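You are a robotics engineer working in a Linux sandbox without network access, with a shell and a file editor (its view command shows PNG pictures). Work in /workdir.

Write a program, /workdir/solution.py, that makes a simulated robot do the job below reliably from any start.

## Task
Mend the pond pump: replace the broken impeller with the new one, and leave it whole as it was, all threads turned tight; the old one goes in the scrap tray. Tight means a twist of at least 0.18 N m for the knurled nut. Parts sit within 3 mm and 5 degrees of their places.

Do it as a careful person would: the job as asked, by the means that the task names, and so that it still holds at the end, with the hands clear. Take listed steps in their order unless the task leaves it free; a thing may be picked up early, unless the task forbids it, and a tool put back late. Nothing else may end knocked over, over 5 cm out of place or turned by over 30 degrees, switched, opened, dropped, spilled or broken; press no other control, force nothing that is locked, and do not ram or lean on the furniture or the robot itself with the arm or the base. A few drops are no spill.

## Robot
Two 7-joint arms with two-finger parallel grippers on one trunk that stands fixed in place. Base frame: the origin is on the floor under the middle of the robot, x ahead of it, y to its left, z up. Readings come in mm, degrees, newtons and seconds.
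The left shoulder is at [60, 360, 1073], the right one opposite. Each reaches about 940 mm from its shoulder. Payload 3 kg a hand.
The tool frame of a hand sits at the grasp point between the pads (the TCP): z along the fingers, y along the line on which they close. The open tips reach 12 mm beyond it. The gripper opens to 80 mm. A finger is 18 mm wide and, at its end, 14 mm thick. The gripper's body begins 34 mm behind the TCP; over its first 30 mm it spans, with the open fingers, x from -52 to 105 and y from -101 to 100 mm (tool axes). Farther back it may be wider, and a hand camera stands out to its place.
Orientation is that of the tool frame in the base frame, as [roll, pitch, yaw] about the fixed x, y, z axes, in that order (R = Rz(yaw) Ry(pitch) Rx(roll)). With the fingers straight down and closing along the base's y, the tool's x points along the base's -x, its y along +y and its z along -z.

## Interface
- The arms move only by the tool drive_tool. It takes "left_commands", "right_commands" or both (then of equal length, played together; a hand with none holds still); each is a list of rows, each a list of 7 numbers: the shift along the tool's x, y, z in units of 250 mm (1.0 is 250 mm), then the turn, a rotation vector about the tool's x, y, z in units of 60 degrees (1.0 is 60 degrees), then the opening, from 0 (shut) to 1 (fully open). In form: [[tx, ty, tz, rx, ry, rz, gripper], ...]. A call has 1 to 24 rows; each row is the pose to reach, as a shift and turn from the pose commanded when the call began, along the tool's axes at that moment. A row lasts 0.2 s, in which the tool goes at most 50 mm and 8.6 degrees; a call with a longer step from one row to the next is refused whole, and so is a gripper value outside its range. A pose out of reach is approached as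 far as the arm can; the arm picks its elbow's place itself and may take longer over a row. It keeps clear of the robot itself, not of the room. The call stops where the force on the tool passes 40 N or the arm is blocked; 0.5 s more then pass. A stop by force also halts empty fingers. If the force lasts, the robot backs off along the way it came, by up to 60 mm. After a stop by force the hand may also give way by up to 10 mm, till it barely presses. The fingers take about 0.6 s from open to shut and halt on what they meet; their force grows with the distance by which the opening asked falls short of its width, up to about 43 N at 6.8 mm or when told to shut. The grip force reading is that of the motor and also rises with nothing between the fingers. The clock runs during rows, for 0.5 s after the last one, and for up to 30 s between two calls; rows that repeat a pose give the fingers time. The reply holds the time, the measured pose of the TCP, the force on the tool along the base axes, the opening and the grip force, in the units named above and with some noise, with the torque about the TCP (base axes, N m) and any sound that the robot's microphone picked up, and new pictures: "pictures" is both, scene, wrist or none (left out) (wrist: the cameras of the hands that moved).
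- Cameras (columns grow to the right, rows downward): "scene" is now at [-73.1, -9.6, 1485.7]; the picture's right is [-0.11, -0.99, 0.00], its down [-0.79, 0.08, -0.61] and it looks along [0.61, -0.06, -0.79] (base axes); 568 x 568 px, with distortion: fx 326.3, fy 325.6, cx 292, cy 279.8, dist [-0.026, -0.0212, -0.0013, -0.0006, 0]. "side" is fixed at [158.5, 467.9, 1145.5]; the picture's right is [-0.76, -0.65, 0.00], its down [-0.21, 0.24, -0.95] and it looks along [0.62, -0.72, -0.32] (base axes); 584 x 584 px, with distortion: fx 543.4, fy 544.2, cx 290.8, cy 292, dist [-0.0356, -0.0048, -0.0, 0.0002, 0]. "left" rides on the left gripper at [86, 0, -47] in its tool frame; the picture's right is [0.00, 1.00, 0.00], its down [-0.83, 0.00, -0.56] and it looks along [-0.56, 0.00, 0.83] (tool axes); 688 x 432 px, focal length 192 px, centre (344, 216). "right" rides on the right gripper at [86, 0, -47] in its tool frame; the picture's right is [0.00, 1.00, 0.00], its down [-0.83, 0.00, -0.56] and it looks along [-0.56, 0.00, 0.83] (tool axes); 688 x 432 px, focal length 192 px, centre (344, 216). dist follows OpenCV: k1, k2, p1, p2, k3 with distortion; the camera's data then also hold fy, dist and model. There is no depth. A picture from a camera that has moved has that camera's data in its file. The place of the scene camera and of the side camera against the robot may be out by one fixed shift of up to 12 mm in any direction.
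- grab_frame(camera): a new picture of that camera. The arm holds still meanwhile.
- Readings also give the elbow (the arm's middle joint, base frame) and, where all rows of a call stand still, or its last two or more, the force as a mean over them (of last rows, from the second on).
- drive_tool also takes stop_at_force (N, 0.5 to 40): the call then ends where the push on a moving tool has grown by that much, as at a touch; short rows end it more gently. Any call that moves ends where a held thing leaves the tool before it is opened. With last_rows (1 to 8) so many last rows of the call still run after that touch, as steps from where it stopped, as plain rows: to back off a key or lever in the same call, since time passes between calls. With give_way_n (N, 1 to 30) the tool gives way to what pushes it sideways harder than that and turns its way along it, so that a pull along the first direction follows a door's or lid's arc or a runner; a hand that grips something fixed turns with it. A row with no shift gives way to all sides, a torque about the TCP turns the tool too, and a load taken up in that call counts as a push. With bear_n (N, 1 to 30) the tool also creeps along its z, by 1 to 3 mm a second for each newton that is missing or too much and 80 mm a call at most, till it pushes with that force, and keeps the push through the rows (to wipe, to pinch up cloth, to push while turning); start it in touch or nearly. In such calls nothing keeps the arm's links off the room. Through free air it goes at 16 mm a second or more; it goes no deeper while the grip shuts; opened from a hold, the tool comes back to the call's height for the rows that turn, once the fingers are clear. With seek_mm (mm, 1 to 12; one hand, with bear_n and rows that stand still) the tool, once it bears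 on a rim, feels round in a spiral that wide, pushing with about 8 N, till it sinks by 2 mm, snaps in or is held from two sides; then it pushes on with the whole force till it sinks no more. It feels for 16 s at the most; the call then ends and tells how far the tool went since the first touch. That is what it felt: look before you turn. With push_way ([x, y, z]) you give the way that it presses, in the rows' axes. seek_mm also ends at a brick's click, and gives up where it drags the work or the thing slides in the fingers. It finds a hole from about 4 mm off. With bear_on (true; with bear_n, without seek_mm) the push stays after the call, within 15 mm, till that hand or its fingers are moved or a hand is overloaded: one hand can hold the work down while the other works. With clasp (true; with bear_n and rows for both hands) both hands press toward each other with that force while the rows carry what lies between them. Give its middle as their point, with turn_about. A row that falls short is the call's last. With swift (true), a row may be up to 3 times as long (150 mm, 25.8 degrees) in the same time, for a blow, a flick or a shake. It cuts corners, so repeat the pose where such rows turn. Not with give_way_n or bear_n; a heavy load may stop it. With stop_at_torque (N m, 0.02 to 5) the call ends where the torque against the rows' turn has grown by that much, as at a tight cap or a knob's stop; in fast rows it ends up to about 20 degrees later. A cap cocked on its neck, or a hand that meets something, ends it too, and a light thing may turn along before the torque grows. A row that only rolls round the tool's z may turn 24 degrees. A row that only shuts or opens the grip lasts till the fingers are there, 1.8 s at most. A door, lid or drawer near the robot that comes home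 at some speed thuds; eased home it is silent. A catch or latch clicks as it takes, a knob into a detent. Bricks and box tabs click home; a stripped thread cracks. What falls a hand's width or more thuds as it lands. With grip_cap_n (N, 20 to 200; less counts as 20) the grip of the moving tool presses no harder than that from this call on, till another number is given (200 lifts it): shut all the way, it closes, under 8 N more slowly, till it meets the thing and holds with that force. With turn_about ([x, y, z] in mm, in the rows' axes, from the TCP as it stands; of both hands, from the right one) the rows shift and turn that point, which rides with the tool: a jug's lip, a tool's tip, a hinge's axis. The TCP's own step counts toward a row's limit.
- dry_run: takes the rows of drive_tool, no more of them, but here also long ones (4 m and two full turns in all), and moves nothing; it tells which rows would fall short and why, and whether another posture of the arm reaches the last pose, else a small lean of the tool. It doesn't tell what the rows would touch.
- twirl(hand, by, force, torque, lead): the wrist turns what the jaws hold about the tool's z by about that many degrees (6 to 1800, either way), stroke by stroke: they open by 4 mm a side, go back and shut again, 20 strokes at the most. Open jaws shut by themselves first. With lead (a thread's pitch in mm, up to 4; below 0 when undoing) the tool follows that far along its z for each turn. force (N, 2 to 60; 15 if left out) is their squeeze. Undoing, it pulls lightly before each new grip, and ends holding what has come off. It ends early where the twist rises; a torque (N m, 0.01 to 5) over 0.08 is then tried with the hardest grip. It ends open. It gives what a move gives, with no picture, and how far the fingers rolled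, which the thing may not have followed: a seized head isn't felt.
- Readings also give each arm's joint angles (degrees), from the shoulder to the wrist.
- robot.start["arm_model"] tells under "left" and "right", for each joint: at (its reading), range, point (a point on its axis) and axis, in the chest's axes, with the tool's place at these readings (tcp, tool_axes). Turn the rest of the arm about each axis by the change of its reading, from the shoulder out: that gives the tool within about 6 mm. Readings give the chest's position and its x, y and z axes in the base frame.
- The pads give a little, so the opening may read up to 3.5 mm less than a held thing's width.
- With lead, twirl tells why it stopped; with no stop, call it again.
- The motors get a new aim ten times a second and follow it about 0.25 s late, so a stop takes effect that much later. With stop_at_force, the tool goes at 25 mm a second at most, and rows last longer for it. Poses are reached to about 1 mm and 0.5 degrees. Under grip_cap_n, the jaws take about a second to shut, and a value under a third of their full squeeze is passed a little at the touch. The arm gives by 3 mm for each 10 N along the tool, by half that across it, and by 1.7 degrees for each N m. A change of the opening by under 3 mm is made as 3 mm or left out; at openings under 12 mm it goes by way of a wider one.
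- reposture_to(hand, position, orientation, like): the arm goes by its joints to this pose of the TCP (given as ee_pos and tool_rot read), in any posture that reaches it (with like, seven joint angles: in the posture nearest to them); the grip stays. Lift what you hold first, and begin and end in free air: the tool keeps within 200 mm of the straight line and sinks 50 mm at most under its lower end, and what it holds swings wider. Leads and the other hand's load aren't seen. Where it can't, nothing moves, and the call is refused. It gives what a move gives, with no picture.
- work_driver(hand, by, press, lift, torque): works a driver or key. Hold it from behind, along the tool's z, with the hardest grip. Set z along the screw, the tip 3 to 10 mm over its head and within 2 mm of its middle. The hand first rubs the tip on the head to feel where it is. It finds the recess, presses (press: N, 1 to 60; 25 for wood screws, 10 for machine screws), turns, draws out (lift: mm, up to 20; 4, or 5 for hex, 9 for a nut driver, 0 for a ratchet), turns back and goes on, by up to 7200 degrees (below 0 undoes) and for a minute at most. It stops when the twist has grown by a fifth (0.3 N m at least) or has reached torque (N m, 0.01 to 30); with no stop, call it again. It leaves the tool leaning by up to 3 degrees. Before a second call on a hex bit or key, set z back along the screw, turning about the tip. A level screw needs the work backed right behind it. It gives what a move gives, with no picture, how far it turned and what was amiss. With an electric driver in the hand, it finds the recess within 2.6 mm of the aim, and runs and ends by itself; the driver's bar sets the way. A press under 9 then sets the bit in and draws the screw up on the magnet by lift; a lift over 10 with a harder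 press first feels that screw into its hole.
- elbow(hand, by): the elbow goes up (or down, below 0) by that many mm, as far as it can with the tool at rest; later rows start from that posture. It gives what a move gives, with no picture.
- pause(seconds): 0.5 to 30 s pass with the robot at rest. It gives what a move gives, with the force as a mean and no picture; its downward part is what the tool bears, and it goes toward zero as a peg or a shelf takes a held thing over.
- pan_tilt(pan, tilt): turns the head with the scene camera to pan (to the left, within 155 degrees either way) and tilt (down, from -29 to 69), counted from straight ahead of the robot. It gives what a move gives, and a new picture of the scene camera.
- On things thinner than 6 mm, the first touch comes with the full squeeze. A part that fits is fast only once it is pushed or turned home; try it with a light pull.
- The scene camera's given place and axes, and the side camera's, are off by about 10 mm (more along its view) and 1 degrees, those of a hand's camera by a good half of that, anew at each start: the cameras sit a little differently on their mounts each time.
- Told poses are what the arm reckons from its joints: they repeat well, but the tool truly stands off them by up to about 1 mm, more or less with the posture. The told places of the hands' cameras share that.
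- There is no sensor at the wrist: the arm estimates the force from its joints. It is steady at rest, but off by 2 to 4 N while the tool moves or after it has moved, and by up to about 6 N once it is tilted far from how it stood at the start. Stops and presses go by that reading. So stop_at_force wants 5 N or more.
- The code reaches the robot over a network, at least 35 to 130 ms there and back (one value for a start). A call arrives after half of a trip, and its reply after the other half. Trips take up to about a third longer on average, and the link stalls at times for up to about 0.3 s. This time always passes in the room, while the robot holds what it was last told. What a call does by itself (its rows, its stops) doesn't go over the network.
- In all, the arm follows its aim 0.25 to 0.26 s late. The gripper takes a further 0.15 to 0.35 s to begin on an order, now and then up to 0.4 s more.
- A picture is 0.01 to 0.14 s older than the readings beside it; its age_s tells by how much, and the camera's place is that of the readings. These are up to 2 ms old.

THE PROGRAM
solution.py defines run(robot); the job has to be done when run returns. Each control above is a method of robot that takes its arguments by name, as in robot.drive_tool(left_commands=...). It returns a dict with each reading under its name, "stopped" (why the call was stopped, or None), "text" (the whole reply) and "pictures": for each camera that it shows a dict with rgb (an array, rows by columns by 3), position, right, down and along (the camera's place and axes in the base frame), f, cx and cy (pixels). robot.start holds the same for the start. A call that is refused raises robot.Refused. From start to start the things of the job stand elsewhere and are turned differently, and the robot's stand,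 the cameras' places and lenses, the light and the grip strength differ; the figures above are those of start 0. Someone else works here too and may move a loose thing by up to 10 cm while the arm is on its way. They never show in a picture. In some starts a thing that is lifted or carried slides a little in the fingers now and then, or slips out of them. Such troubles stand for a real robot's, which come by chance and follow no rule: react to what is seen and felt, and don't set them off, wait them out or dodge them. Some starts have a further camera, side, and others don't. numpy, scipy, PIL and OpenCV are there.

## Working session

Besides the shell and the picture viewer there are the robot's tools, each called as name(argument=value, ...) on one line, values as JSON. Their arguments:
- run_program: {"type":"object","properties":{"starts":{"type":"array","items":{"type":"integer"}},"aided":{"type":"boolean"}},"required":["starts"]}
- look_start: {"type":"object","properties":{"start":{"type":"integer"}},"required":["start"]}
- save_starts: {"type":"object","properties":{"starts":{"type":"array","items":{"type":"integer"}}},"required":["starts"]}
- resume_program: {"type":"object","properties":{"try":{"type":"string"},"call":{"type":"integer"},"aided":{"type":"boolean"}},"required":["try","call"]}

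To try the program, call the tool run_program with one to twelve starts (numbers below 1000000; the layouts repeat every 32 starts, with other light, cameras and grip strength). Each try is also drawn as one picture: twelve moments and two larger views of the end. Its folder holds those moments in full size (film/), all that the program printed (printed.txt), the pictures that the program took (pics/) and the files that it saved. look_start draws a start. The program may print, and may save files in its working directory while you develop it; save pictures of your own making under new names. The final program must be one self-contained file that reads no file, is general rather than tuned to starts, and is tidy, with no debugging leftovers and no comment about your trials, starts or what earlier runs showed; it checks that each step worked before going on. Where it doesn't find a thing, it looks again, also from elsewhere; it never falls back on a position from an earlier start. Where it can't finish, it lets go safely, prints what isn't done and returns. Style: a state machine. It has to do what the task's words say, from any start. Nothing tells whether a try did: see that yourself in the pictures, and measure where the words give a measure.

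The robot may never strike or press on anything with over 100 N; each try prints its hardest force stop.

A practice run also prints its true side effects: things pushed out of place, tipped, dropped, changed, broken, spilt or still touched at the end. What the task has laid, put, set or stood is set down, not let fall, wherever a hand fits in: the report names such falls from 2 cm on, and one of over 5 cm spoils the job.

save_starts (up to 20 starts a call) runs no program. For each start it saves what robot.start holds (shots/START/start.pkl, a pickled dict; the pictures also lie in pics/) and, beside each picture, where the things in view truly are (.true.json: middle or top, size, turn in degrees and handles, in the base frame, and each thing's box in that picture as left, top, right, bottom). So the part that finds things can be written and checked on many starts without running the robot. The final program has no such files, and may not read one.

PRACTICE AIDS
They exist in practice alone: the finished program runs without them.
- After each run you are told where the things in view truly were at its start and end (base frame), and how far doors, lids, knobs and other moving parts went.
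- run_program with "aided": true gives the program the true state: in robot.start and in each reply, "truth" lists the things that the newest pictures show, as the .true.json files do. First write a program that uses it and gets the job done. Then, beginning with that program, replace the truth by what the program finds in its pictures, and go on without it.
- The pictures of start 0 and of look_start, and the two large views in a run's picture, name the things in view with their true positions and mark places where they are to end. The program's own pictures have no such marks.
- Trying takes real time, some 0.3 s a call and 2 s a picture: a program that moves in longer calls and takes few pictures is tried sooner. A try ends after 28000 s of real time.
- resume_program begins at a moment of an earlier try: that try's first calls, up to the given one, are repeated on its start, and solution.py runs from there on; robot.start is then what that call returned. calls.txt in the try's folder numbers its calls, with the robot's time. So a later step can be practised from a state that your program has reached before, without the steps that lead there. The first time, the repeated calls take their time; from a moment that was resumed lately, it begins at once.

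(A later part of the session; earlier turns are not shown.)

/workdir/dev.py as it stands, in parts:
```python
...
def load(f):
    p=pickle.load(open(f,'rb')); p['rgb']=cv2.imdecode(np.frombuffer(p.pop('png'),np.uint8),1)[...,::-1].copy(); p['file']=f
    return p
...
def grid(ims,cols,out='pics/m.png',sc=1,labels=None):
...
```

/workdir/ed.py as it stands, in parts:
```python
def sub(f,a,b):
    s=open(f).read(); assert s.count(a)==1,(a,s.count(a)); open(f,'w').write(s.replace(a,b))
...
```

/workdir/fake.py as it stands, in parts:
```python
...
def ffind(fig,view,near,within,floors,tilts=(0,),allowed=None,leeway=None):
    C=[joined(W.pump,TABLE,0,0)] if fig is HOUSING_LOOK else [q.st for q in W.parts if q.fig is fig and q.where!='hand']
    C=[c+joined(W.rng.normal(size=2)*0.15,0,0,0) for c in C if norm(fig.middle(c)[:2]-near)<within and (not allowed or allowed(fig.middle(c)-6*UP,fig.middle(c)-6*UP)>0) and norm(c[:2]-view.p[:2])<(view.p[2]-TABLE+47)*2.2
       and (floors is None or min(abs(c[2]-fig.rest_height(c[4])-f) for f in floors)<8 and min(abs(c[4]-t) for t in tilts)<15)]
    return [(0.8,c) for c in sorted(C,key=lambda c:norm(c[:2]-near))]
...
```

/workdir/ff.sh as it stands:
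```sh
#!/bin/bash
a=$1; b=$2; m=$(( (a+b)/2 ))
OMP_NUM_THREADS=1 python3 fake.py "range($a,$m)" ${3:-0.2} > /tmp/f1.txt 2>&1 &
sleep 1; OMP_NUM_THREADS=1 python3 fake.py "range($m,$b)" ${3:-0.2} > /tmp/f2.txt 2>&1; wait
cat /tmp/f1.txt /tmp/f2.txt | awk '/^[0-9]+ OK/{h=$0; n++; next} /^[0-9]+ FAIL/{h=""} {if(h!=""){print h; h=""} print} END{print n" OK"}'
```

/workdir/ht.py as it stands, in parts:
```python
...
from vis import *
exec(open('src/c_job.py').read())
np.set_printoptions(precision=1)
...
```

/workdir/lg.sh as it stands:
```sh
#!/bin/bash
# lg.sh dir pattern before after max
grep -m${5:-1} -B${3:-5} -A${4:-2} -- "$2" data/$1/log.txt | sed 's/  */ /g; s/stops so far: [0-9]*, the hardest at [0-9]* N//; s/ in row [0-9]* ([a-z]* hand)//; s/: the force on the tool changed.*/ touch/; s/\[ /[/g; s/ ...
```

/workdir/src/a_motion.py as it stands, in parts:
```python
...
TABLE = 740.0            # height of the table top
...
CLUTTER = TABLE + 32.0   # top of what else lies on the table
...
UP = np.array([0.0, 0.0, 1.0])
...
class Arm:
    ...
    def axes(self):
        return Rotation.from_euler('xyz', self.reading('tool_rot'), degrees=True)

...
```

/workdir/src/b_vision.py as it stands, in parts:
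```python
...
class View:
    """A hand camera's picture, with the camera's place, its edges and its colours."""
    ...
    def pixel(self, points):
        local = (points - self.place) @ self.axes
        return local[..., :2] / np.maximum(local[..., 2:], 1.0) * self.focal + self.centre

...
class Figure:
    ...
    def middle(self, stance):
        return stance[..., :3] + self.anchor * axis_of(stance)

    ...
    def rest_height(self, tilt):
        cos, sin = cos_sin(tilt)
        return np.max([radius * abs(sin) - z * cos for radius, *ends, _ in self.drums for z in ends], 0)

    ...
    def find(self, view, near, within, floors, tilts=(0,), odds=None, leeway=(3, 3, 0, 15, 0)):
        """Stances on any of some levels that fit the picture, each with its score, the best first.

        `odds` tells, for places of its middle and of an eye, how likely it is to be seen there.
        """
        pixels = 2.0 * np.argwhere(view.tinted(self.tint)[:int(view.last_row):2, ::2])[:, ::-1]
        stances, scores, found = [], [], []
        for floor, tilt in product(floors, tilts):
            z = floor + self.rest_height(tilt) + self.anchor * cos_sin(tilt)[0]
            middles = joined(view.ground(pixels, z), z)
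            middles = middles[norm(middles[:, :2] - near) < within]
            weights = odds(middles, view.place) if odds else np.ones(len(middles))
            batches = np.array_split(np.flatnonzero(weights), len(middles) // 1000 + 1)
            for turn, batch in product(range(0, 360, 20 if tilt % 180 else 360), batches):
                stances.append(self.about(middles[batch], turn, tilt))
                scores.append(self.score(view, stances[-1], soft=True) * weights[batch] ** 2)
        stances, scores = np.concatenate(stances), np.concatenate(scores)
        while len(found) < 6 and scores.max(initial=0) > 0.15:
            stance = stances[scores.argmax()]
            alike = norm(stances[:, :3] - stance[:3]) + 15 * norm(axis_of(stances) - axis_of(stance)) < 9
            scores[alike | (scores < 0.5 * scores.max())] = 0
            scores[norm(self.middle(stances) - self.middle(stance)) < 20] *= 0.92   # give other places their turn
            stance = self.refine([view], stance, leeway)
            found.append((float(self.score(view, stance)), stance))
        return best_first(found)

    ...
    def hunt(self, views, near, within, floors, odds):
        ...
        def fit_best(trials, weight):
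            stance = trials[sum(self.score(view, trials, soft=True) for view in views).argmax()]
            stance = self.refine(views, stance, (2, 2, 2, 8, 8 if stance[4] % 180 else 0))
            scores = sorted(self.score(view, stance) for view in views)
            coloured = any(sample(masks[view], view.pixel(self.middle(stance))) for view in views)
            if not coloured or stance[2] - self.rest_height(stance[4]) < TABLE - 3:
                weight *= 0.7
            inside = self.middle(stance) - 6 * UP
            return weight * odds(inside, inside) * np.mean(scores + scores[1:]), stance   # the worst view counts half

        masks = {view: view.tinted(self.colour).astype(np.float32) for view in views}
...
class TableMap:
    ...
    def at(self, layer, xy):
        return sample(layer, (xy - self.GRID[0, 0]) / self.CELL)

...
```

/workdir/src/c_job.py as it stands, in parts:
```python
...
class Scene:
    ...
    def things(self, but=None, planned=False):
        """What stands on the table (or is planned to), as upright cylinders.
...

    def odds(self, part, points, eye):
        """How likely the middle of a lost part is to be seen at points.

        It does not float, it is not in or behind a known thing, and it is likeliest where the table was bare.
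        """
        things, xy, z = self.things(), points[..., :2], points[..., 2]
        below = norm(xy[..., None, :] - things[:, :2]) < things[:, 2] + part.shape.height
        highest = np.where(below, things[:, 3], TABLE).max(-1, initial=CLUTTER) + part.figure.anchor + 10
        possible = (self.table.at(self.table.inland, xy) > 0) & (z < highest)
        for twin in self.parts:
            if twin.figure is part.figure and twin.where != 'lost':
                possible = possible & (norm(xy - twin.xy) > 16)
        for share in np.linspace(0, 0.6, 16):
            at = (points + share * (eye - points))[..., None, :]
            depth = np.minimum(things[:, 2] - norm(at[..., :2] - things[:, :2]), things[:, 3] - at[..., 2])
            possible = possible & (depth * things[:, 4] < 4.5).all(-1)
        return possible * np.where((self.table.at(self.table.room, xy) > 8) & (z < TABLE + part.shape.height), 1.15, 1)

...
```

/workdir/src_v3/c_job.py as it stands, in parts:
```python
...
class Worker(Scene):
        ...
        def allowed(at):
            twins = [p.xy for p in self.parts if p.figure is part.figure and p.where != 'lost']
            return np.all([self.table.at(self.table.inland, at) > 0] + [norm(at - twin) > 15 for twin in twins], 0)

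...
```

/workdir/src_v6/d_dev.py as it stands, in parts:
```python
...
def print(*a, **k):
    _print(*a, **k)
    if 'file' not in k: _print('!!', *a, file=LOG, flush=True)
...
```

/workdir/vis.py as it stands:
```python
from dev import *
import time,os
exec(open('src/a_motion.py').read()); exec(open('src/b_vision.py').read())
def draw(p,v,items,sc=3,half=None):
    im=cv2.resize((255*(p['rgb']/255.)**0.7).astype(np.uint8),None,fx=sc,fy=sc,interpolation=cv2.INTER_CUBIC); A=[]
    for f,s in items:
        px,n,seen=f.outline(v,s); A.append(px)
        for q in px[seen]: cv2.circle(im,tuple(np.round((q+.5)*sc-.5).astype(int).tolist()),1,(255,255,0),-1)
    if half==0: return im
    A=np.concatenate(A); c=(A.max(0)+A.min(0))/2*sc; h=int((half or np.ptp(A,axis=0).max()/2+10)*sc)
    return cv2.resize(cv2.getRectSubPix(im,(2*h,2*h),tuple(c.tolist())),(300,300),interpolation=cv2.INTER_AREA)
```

```bash
cd /workdir && W=190 ./lg.sh 035_start3014 "is not where it was" 14 0; W=190 ./lg.sh 035_start3015 "is not where it was" 24 0
```

```text
===== old_out after call 195
===== new_in after call 195
196 447s r new_in.install.measure_pump.look_at_pump.look_round.look.travel [703.7 -54.3 885.4 -49.7 -0.3] F [1.8 -0.5 -1.] T -0.13 g 79.9
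 pic 29 
197 449s r new_in.install.measure_pump.look_at_pump.look_round.look.travel [703.1 -54.5 884.7 70.5 -0.1] F [1.2 0.8 -1.7] T -0.19 g 79.9
 pic 30 
198 451s r new_in.install.measure_pump.look_at_pump.look_round.look.travel [703.3 -54.7 885 190.2 0.2] F [1.4 1.2 -0.8] T -0.11 g 79.9
 pic 31 
 = find dark 0.94[702.5 -54.4 740 0 0.]
 = look_at_pump [702.8 -54.3] 28.0
 = plan_move new impeller cost 46 grip [580.4 114.4 804 120 0.] leave [702.8 -54.3 826 120 0.] stance [702.8 -54.3 762 0 0.]
199 455s r new_in.install.pick.reach_round.look.travel [580.8 114.5 848.8 119.9 -0.] F [1.1 1.8 -1.] T -0.28 g 33.8
 pic 32 
 = find blue 
!! Trying to seat the new impeller: the new impeller is not where it was.
 = plan_move broken impeller cost 36 grip [706.2 -60.5 826 25.6 0.] leave [800 -246 808 25.6 0.] stance [800 -246 744 55.6 0.]
207 514s r old_out.pick.reach_round [706 -60.6 858.4 25.4 -0.1] F [-2.6 -1 1.] T 0.16 g 33.5
208 516s r old_out.pick.reach_round.creep [706.2 -59.9 826 25.4 -0.1] F [-2.2 0 2.1] T 0.15 g 33.5
209 517s r old_out.pick.shut_on.jaws [706.2 -60.4 826.2 25.9 -0.1] F [-1 -0.5 1.2] T 0.18 g 13.1
210 519s r old_out.pick.lift.rise [705.9 -60.6 845.8 25.9 -0.1] F [-0.5 -1.4 1.4] T 0.15 g 13.1
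211 520s r old_out.pick.lift.rise [706.2 -60.7 873.9 25.9 -0.1] F [-1.2 -1.7 0.1] T 0.01 g 13.1
212 522s r old_out.put.bring_over.travel [800.4 -246 850 25.5 0.] F [-1.4 -3.5 -1.2] T 0.09 g 13.1
213 524s r old_out.put.bring_over.travel.creep [800.7 -245.8 825.9 25.5 0.] F [-1.1 -2.4 -1.3] T 0.05 g 13.1
214 525s r old_out.put.bring_over.travel [800.6 -245.9 826 25.5 0.] F [-1 -2.3 -1.4] T 0.05 g 13.1
215 528s r old_out.put.feel_down.rise [801.2 -245.8 808 25.5 0.] F [0 0.3 -0.8] T 0.16 g 13.1 stopped touch
216 530s r old_out.put.let_go.jaws [800.6 -245.7 808 25.5 0.] F [0.6 -0.5 0.5] T 0.2 g 34.1
217 531s r old_out.put.let_go [800 -245.8 839.8 25.5 0.] F [-2.4 -0.8 0.6] T 0.0 g 34.1
218 533s r old_out.look_at_tray.look_round.look.travel [800.1 -246 930.2 8.8 0.2] F [0.2 -1.1 0.] T 0.04 g 80.0
 pic 39 
 = look_at_tray [801.1 -247.6]
===== old_out after call 218
===== new_in after call 218
219 538s r new_in.install.set_aside.use.rest.travel [595.4 -165.1 990 19.9 0.] F [0.1 -0.6 0.9] T 0.07 g 80.0 cpu 3.5
220 540s r new_in.install.set_aside.use.rest.unwind [379.3 -343.7 1060.3 3 -0.] F [-2.9 -2.9 0.2] T 0.11 g 80.0 q [2.1 -41.7 0.8 158.1 0.7 63.7 -0.6]
221 543s l new_in.install.set_aside.use.unwind [595.8 165.2 990 -19.9 0.3] F [-1.1 0.9 -0.6] T 0.18 g 80.0 q [17.5 9.1 2.6 119.4 -0.7 51.9 0.6]
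 = plan_move new impeller cost 0 grip [758.9 314.3 804 -15 0.] leave [642 92 804 -15 0.] stance [642 92 740 0 0.]
222 546s l new_in.install.set_aside.pick.reach_round.look.travel [759.3 313.7 849.2 -15.4 -0.3] F [-2.2 1 -0.4] T -0.11 g 33.9
 pic 40 
 = find blue 
!! Trying to seat the new impeller: the new impeller is not where it was.
```

```bash
cd /workdir && cat > /tmp/v2.py <<'E'
import sys; sys.path.insert(0,'/workdir')
from ht import *
ims=[];L=[]
for d,g,c in (('035_start3014',range(9,33),[590,125,770]),('035_start3015',range(14,41),[765,330,770])):
  got=[]
  for n in g:
    p=load(f'data/{d}/v{n:03d}.pkl'); v=View(p,p['mount']); q=v.pixel(np.array(c,float))
    if not(10<q[0]<680 and 10<q[1]<350): continue
    half=int(80*192/((np.array(c)-v.place)@v.axes[:,2]))
    got.append((cv2.resize(cv2.getRectSubPix(p['rgb'],(2*half,2*half),tuple(q.tolist())),(200,200),interpolation=cv2.INTER_CUBIC),f"{d[-4:]} {n} c{p['call']}"))
  for i,l in got[-12:]: ims.append(i);L.append(l)
grid(ims,6,labels=L)
E
python3 /tmp/v2.py
```

```text
(no output)
```

View /workdir/pics/m.png

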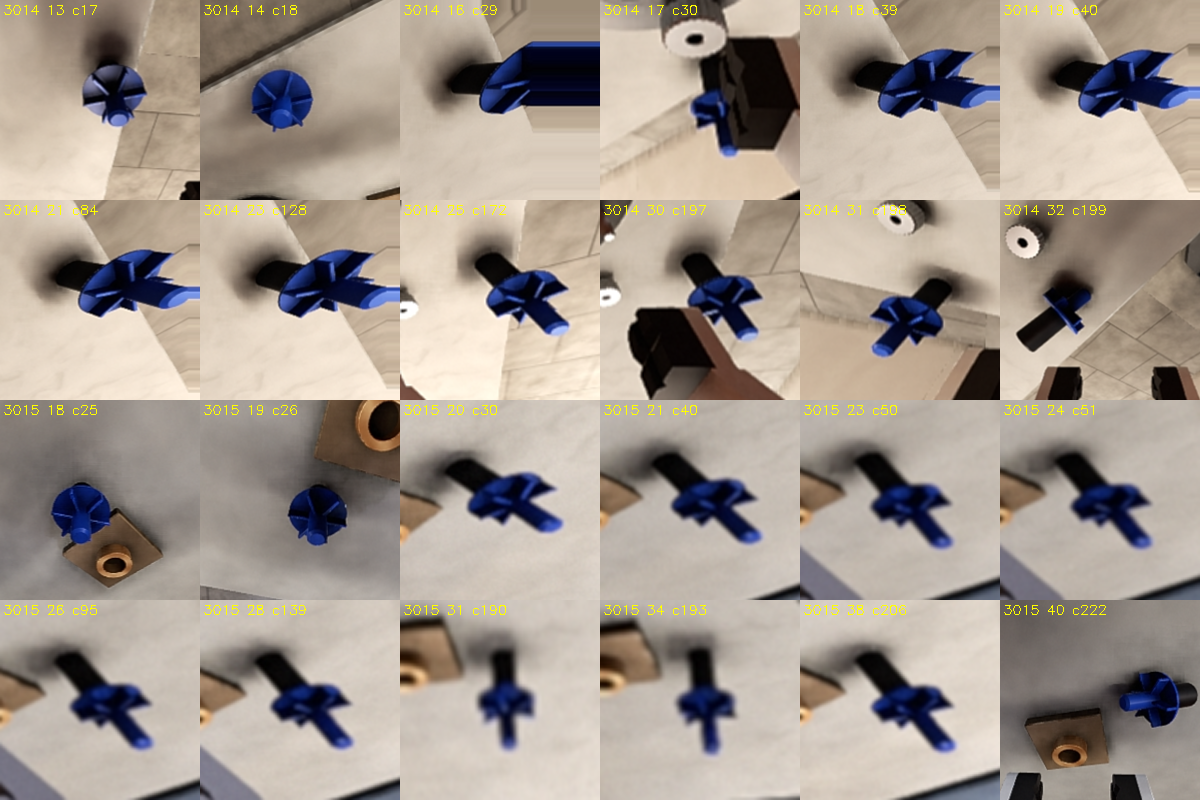

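```bash
cd /workdir && for i in $(seq 110); do grep -q done /tmp/new_imp.txt && break; sleep 5; done; grep "BAD\|ERR" /tmp/new_imp.txt; grep "2029\|021_start83" /tmp/new_imp.txt | grep -v BAD; echo; grep -h "no truth\|none" /tmp/new_imp.txt | awk '$2 ~ /x3/ && $5>0.33'
```

```text
021_start66 29x3 brown 7s 0.25 [762.5 194.7 828.1] t2 | err 48.4 t0 next 0.23 BAD [747.0, 162.0, 796.0]
032_start2022 43x3 brown 10s 0.31 [ 910.1 -124.5 762.3] t134 | err 20.8 t71 next 0.30 BAD [928.0, -135.0, 761.0]
032_start2022 46x2 brown 10s 0.37 [952.9 -91.7 780.3] t127 | err 53.6 t71 next 0.35 BAD [928.0, -135.0, 761.0]
032_start2022 56x2 brown 10s 0.50 [ 911.5 -126.2 825.1] t129 | err 66.8 t71 next 0.42 BAD [928.0, -135.0, 761.0]
032_start2022 71x2 brown 10s 0.48 [ 912. -126.2 824.7] t129 | err 66.3 t71 next 0.42 BAD [928.0, -135.0, 761.0]
033_start2029 27x3 brown 27s 0.45 [698.4 85.1 822.1] t32 | err 1.1 t32 next 0.23 BAD [698.0, 85.0, 821.0]
033_start2029 30x3 brown 28s 0.39 [698. 85.8 821.5] t33 | err 0.9 t32 next 0.24 BAD [698.0, 85.0, 821.0]
033_start2029 44x2 brown 9s 0.39 [676.6 -17.6 843.9] t125 | err 107.3 t32 next 0.36 BAD [698.0, 85.0, 821.0]
021_start83 32x2 brown 11s 0.57 [710.5 62. 830.5] t0 | err 0.8 t0 next 0.42
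021_start83 34x3 brown 13s 0.60 [710.3 62.2 830.7] t0 | err 0.8 t0 next 0.34
021_start83 38x2 brown 9s 0.90 [693. -95.9 762.2] t71 | err 1.5 t70 next 0.35
021_start83 40x3 brown 12s 0.90 [692.7 -95.5 762.8] t71 | err 1.9 t70 next 0.23
033_start2029 25x2 brown 10s 0.64 [698.6 85.7 821.1] t30 | err 0.9 t32 next 0.40
033_start2029 33x2 brown 8s 0.61 [698.4 85.7 821.6] t31 | err 1.1 t32 next 0.45
033_start2029 35x3 brown 13s 0.60 [698.4 85.5 821.3] t30 | err 0.6 t32 next 0.29
033_start2029 38x3 brown 6s 0.26 [794.8 388.3 809.8] t121 | no truth
033_start2029 41x3 brown 8s 0.25 [865.4 402.8 766.1] t129 | no truth

021_start74 45x3 brown 1s none
021_start74 54x3 brown 16s 0.69 [ 705.7 -180.1 803.2] t0 | no truth
021_start74 66x3 blue 10s 0.58 [767.1 240. 764. ] t82 | no truth
021_start74 70x3 blue 12s 0.79 [633.4 549.5 774. ] t0 | no truth
021_start75 45x3 brown 33s 0.39 [755.7 465.9 774.7] t30 | no truth
```

```bash
cd /workdir && python3 - <<'E'
from ed import *
a,b,c='src/a_motion.py','src/b_vision.py','src/c_job.py'
sub(b,"`odds` tells, for places of its middle and of an eye, how likely it is to be seen there.","`odds` tells, for places of its middle, its level and an eye, how likely it is to be seen there.")
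sub(b,"odds(middles, view.place) if odds","odds(middles, floor, view.place) if odds")
sub(b,"""            if not coloured or stance[2] - self.rest_height(stance[4]) < TABLE - 3:
                weight *= 0.7
            inside = self.middle(stance) - 6 * UP
            return weight * odds(inside, inside) * np.mean(scores + scores[1:]), stance   # the worst view counts half
""","""            inside, floor = self.middle(stance) - 6 * UP, stance[2] - self.rest_height(stance[4])
            weight *= odds(inside, floor, inside) * (1 if coloured and floor > TABLE - 3 else 0.7)
            return weight * np.mean(scores + scores[1:]), stance   # the worst view counts half
""")
sub(c,"""    def odds(self, part, points, eye):
        \"\"\"How likely the middle of a lost part is to be seen at points.
""","""    def odds(self, part, points, floor, eye):
        \"\"\"How likely the middle of a lost part that rests on some level is to be seen at points.
""")
sub(c,"""        highest = np.where(below, things[:, 3], TABLE).max(-1, initial=CLUTTER) + part.figure.anchor + 10
        possible = (self.table.at(self.table.inland, xy) > 0) & (z < highest)
""","""        support = np.where(below, things[:, 3], TABLE).max(-1, initial=CLUTTER)
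        possible = (self.table.at(self.table.inland, xy) > 0) & (floor < support + 12)
""")
s=open('fake.py').read()
s=s.replace("allowed(fig.middle(c)-6*UP,fig.middle(c)-6*UP)","allowed(fig.middle(c)-6*UP,c[2]-fig.rest_height(c[4]),fig.middle(c)-6*UP)")
open('fake.py','w').write(s)
E
(timeout 3000 python3 ht.py "t in ('brown','blue') and d[5:8] in ('020','021','024','032','033') and not (('021_start84' in d or '033_start2029' in d or '033_start2024' in d) and g[0]>45) and not (t=='blue' and g[0]<18)" > /tmp/new_imp.txt 2>&1; echo done >> /tmp/new_imp.txt;  timeout 6000 python3 ht.py "t in ('glinting','dark','green') and d[5:8] in ('021','024','032','033') and not ('2040' in d and t=='green')" > /tmp/new_oth.txt 2>&1; echo done >> /tmp/new_oth.txt)
```

```text
Still running in the background as job /tmp/bash_jobs.1000/41abf1d25f48 (pid 19443).
```

```bash
cd /workdir && for i in $(seq 110); do grep -q done /tmp/new_imp.txt && break; sleep 5; done; wc -l /tmp/new_imp.txt; grep "BAD\|ERR" /tmp/new_imp.txt; echo; grep -h "no truth\|none" /tmp/new_imp.txt | awk '$2 ~ /x3/ && $5>0.33'
```

```text
240 /tmp/new_imp.txt
021_start66 29x3 brown 7s 0.25 [762.5 194.7 828.1] t2 | err 48.4 t0 next 0.23 BAD [747.0, 162.0, 796.0]
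033_start2029 27x3 brown 29s 0.45 [698.4 85.1 822.1] t32 | err 1.1 t32 next 0.23 BAD [698.0, 85.0, 821.0]
033_start2029 30x3 brown 29s 0.39 [698. 85.8 821.5] t33 | err 0.9 t32 next 0.24 BAD [698.0, 85.0, 821.0]
033_start2029 44x2 brown 9s 0.39 [676.6 -17.6 843.9] t125 | err 107.3 t32 next 0.35 BAD [698.0, 85.0, 821.0]

021_start74 45x3 brown 1s none
021_start74 54x3 brown 12s 0.69 [ 705.7 -180.1 803.2] t0 | no truth
021_start74 66x3 blue 10s 0.58 [767.1 240. 764. ] t82 | no truth
021_start74 70x3 blue 10s 0.79 [633.4 549.5 774. ] t0 | no truth
021_start75 45x3 brown 27s 0.39 [755.7 465.9 774.7] t30 | no truth
```

```bash
cd /workdir && sleep 570; wc -l /tmp/new_oth.txt; tail -1 /tmp/new_oth.txt
```

```text
93 /tmp/new_oth.txt
021_start83 87x3 glint 8s 0.97 [732.2 290. 749. ] t0 | err 1.0 t0 next 0.00
```

```bash
cd /workdir && sleep 570; wc -l /tmp/new_oth.txt; tail -1 /tmp/new_oth.txt; grep "BAD\|ERR" /tmp/new_oth.txt
```

```text
181 /tmp/new_oth.txt
024_start151 86x2 glint 26s 0.47 [832.9 224. 791.5] t143 | err 61.8 t90 next 0.43 BAD [784.0, 219.0, 829.0]
024_start151 25x3 glint 18s 0.28 [769.3 279. 751.2] t46 | err 99.4 t90 next 0.21 BAD [784.0, 219.0, 829.0]
024_start151 28x3 glint 26s 0.49 [784.5 218.3 829.8] t88 | err 1.2 t90 next 0.37 BAD [784.0, 219.0, 829.0]
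024_start151 31x2 glint 24s 0.46 [833.3 225. 790.8] t146 | err 62.6 t90 next 0.41 BAD [784.0, 219.0, 829.0]
024_start151 36x3 glint 25s 0.50 [784. 218.7 829.9] t88 | err 1.0 t90 next 0.37 BAD [784.0, 219.0, 829.0]
024_start151 80x3 glint 26s 0.48 [784.6 218.2 829.8] t88 | err 1.3 t90 next 0.37 BAD [784.0, 219.0, 829.0]
024_start151 86x2 glint 26s 0.47 [832.9 224. 791.5] t143 | err 61.8 t90 next 0.43 BAD [784.0, 219.0, 829.0]
```

```bash
cd /workdir; wc -l /tmp/new_oth.txt; tail -1 /tmp/new_oth.txt; grep "BAD\|ERR" /tmp/new_oth.txt | grep -v 024_start151; pgrep -af "ht.py" | cut -c1-120; python3 - <<'E'
import pickle,collections
H=[h for h in pickle.load(open('data/hunts.pkl','rb')) if h[2] in ('glinting','dark','green') and h[0][5:8] in ('021','024','032','033') and not ('2040' in h[0] and h[2]=='green')]
print(len(H), collections.Counter(h[0][5:] for h in H).most_common(4))
E
```

```text
245 /tmp/new_oth.txt
032_start2012 86x3 green 38s 0.92 [714.5 472.6 809.6] t90 | err 1.8 t90 next 0.39
19864 timeout 6000 python3 ht.py t in ('glinting','dark','green') and d[5:8] in ('021','024','032','033') and not ('2040
381 [('024_start151', 59), ('021_start82', 35), ('021_start74', 19), ('024_start130', 19)]
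```

```bash
cd /workdir && while ! grep -q '^done' /tmp/new_oth.txt; do sleep 10; done; wc -l /tmp/new_oth.txt; grep "BAD\|ERR" /tmp/new_oth.txt | grep -v 024_start151; cat src/[a-d]_*.py > solution.py; ./ff.sh 0 32 0; ./ff.sh 0 32 0.1 | tail -40; cp final_v6.py solution.py
```

```text
Still running in the background as job /tmp/bash_jobs.1000/ce9a11504da9 (pid 20649).
```

```bash
cd /workdir && for i in $(seq 110); do [ -f /tmp/bash_jobs.1000/ce9a11504da9/rc ] && break; sleep 5; done; cat /tmp/bash_jobs.1000/ce9a11504da9/stdout /tmp/bash_jobs.1000/ce9a11504da9/stderr
```

```text
382 /tmp/new_oth.txt
033_start2013 90x3 green 41s 0.37 [ 705.9 -482.7 813.3] t29 | err 13.4 t90 next 0.33 BAD [694.0, -488.0, 810.0]
033_start2013 93x2 green 80s 0.40 [ 616.5 -499.4 807.9] t89 | err 78.4 t90 next 0.37 BAD [694.0, -488.0, 810.0]
21 OK 479 calls 68 pics 976s cpu 11
      hand hits board @new_in.install.set_aside.pick.reach_round
      hand hits board @new_in.install.set_aside.pick.reach_round.creep
      hand hits board @new_in.install.set_aside.pick.shut_on.jaws
32 OK
4 FAIL 285 calls 80 pics 625s cpu 9
      (moved cover to [ 617.2  386.5  740.  -142.3    0. ]) @new_in.install.measure_pump.look_at_pump.look_round.look.travel
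      (slip cover to [925.7 167.1 740.  -50.4   0. ]) @cover_on.install.bring_over.travel
      Trying to seat the cover: the pump cover is not where it was.
      Trying to seat the cover: the pump cover slipped out of the fingers.
      Trying to seat the cover: the pump cover is out of reach.
      Not done: seat the cover; turn the nuts tight; slide the pump back to its place; press the cage on
5 OK 527 calls 101 pics 1073s cpu 13
      hand hits cage @new_in.install.set_aside.pick.reach_round.creep
6 OK 598 calls 125 pics 1214s cpu 28
      hand hits cage @tidy_up.set_aside.put.feel_down.rise
      hand hits cage @tidy_up.set_aside.put.let_go.jaws
      hand hits cage @nuts_on.install.set_aside.pick.reach_round.look.travel.creep
      hand hits cage @nuts_on.install.set_aside.pick.reach_round.look.travel
      hand hits cage @nuts_on.install.set_aside.pick.reach_round
      hand hits cage @nuts_on.install.set_aside.pick.reach_round.creep
      hand hits cage @nuts_on.install.set_aside.pick.shut_on.jaws
      hand hits cage @nuts_on.install.set_aside.put.bring_over.travel
      Trying to turn the nuts tight: the fingers missed the knurled nut.
12 OK 516 calls 90 pics 1056s cpu 17
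      out of reach @nuts_on.install.set_aside.put.let_go
17 OK 546 calls 99 pics 1121s cpu 15
      hand hits board @new_in.install.set_aside.pick.reach_round.creep
31 OK 542 calls 107 pics 1122s cpu 26
      nut hits cage @tidy_up.set_aside.put.bring_over.travel
      hand hits cage @tidy_up.set_aside.put.bring_over.travel
      nut hits cage @tidy_up.set_aside.put.feel_down.rise
      hand hits cage @tidy_up.set_aside.put.feel_down.rise
      hand hits cage @tidy_up.set_aside.put.let_go.jaws
      hand hits cage @tidy_up.set_aside.put.let_go
      hand hits cage @nuts_on.install.pick.reach_round
      hand hits cage @nuts_on.install.pick.reach_round.creep
      nut hits cage @nuts_on.install.pick.shut_on.jaws
      hand hits cage @nuts_on.install.pick.shut_on.jaws
      nut hits cage @nuts_on.install.bring_over.travel
      hand hits cage @nuts_on.install.bring_over.travel
      hand hits cage @nuts_on.install.set_aside.put.feel_down.rise
      hand hits cage @nuts_on.install.set_aside.put.let_go.jaws
      hand hits cage @nuts_on.install.set_aside.put.let_go
31 OK
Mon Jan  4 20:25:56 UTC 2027
```

```bash
cd /workdir && cp -r src src_v7 && cat src/e_inject.py && cat src/[a-e]_*.py > solution.py && cat src/[a-c]_*.py | awk 'length>120' | wc -l
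```

```text
# ================= development only: let parts fall on purpose, to test the recovery
class I: rng = None; plan = {}; armed = None; count = {}
_lift0, _play0 = Job.lift, Arm.play
def _lift(s, part, move):
    if I.rng is None:
        I.rng = np.random.default_rng(int(np.asarray(s.robot.start['pictures']['scene']['rgb']).sum()))
        keys = [(k, w) for k in range(7) for w in ('pump', 'table') if (k, w) != (6, 'pump')]
        p = np.array([WEIGHTS[k] for k, w in keys], float)
        I.plan = {keys[i] for i in I.rng.choice(len(keys), DROPS, replace=False, p=p / p.sum())}
        log('INJECT plan', I.plan)
    key = (s.parts.index(part), part.where); start = s.arm.aim.copy(); I.armed = None
    _lift0(s, part, move)
    if key in I.plan:
        I.plan.remove(key); I.armed = (start, I.rng.uniform(50, 140))
def _play(s, path, picture=False, **options):
    if I.armed and D.job.held and not options:
        far = [k for k, p in enumerate(path) if norm(p[:3] - I.armed[0][:3]) > I.armed[1]]
        if far:
            I.armed = None; k = far[0]
            if k > 0: _play0(s, path[:k])
            s.opening = s.gap + 10
            _play0(s, [(s.aim + path[k]) / 2, path[k], path[k], path[k], path[k]])
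            log('INJECT drop', D.job.held.name, s.pose)
            s.opening = 0.0
            s.reply = dict(s.reply, stopped='the held thing left the tool'); s.take_stock()
            return s.reply['stopped']
    return _play0(s, path, picture, **options)
Job.lift, Arm.play = _lift, _play
WEIGHTS, DROPS = (0.7, 0.7, 1, 1, 1, 2, 4), 3
0
```

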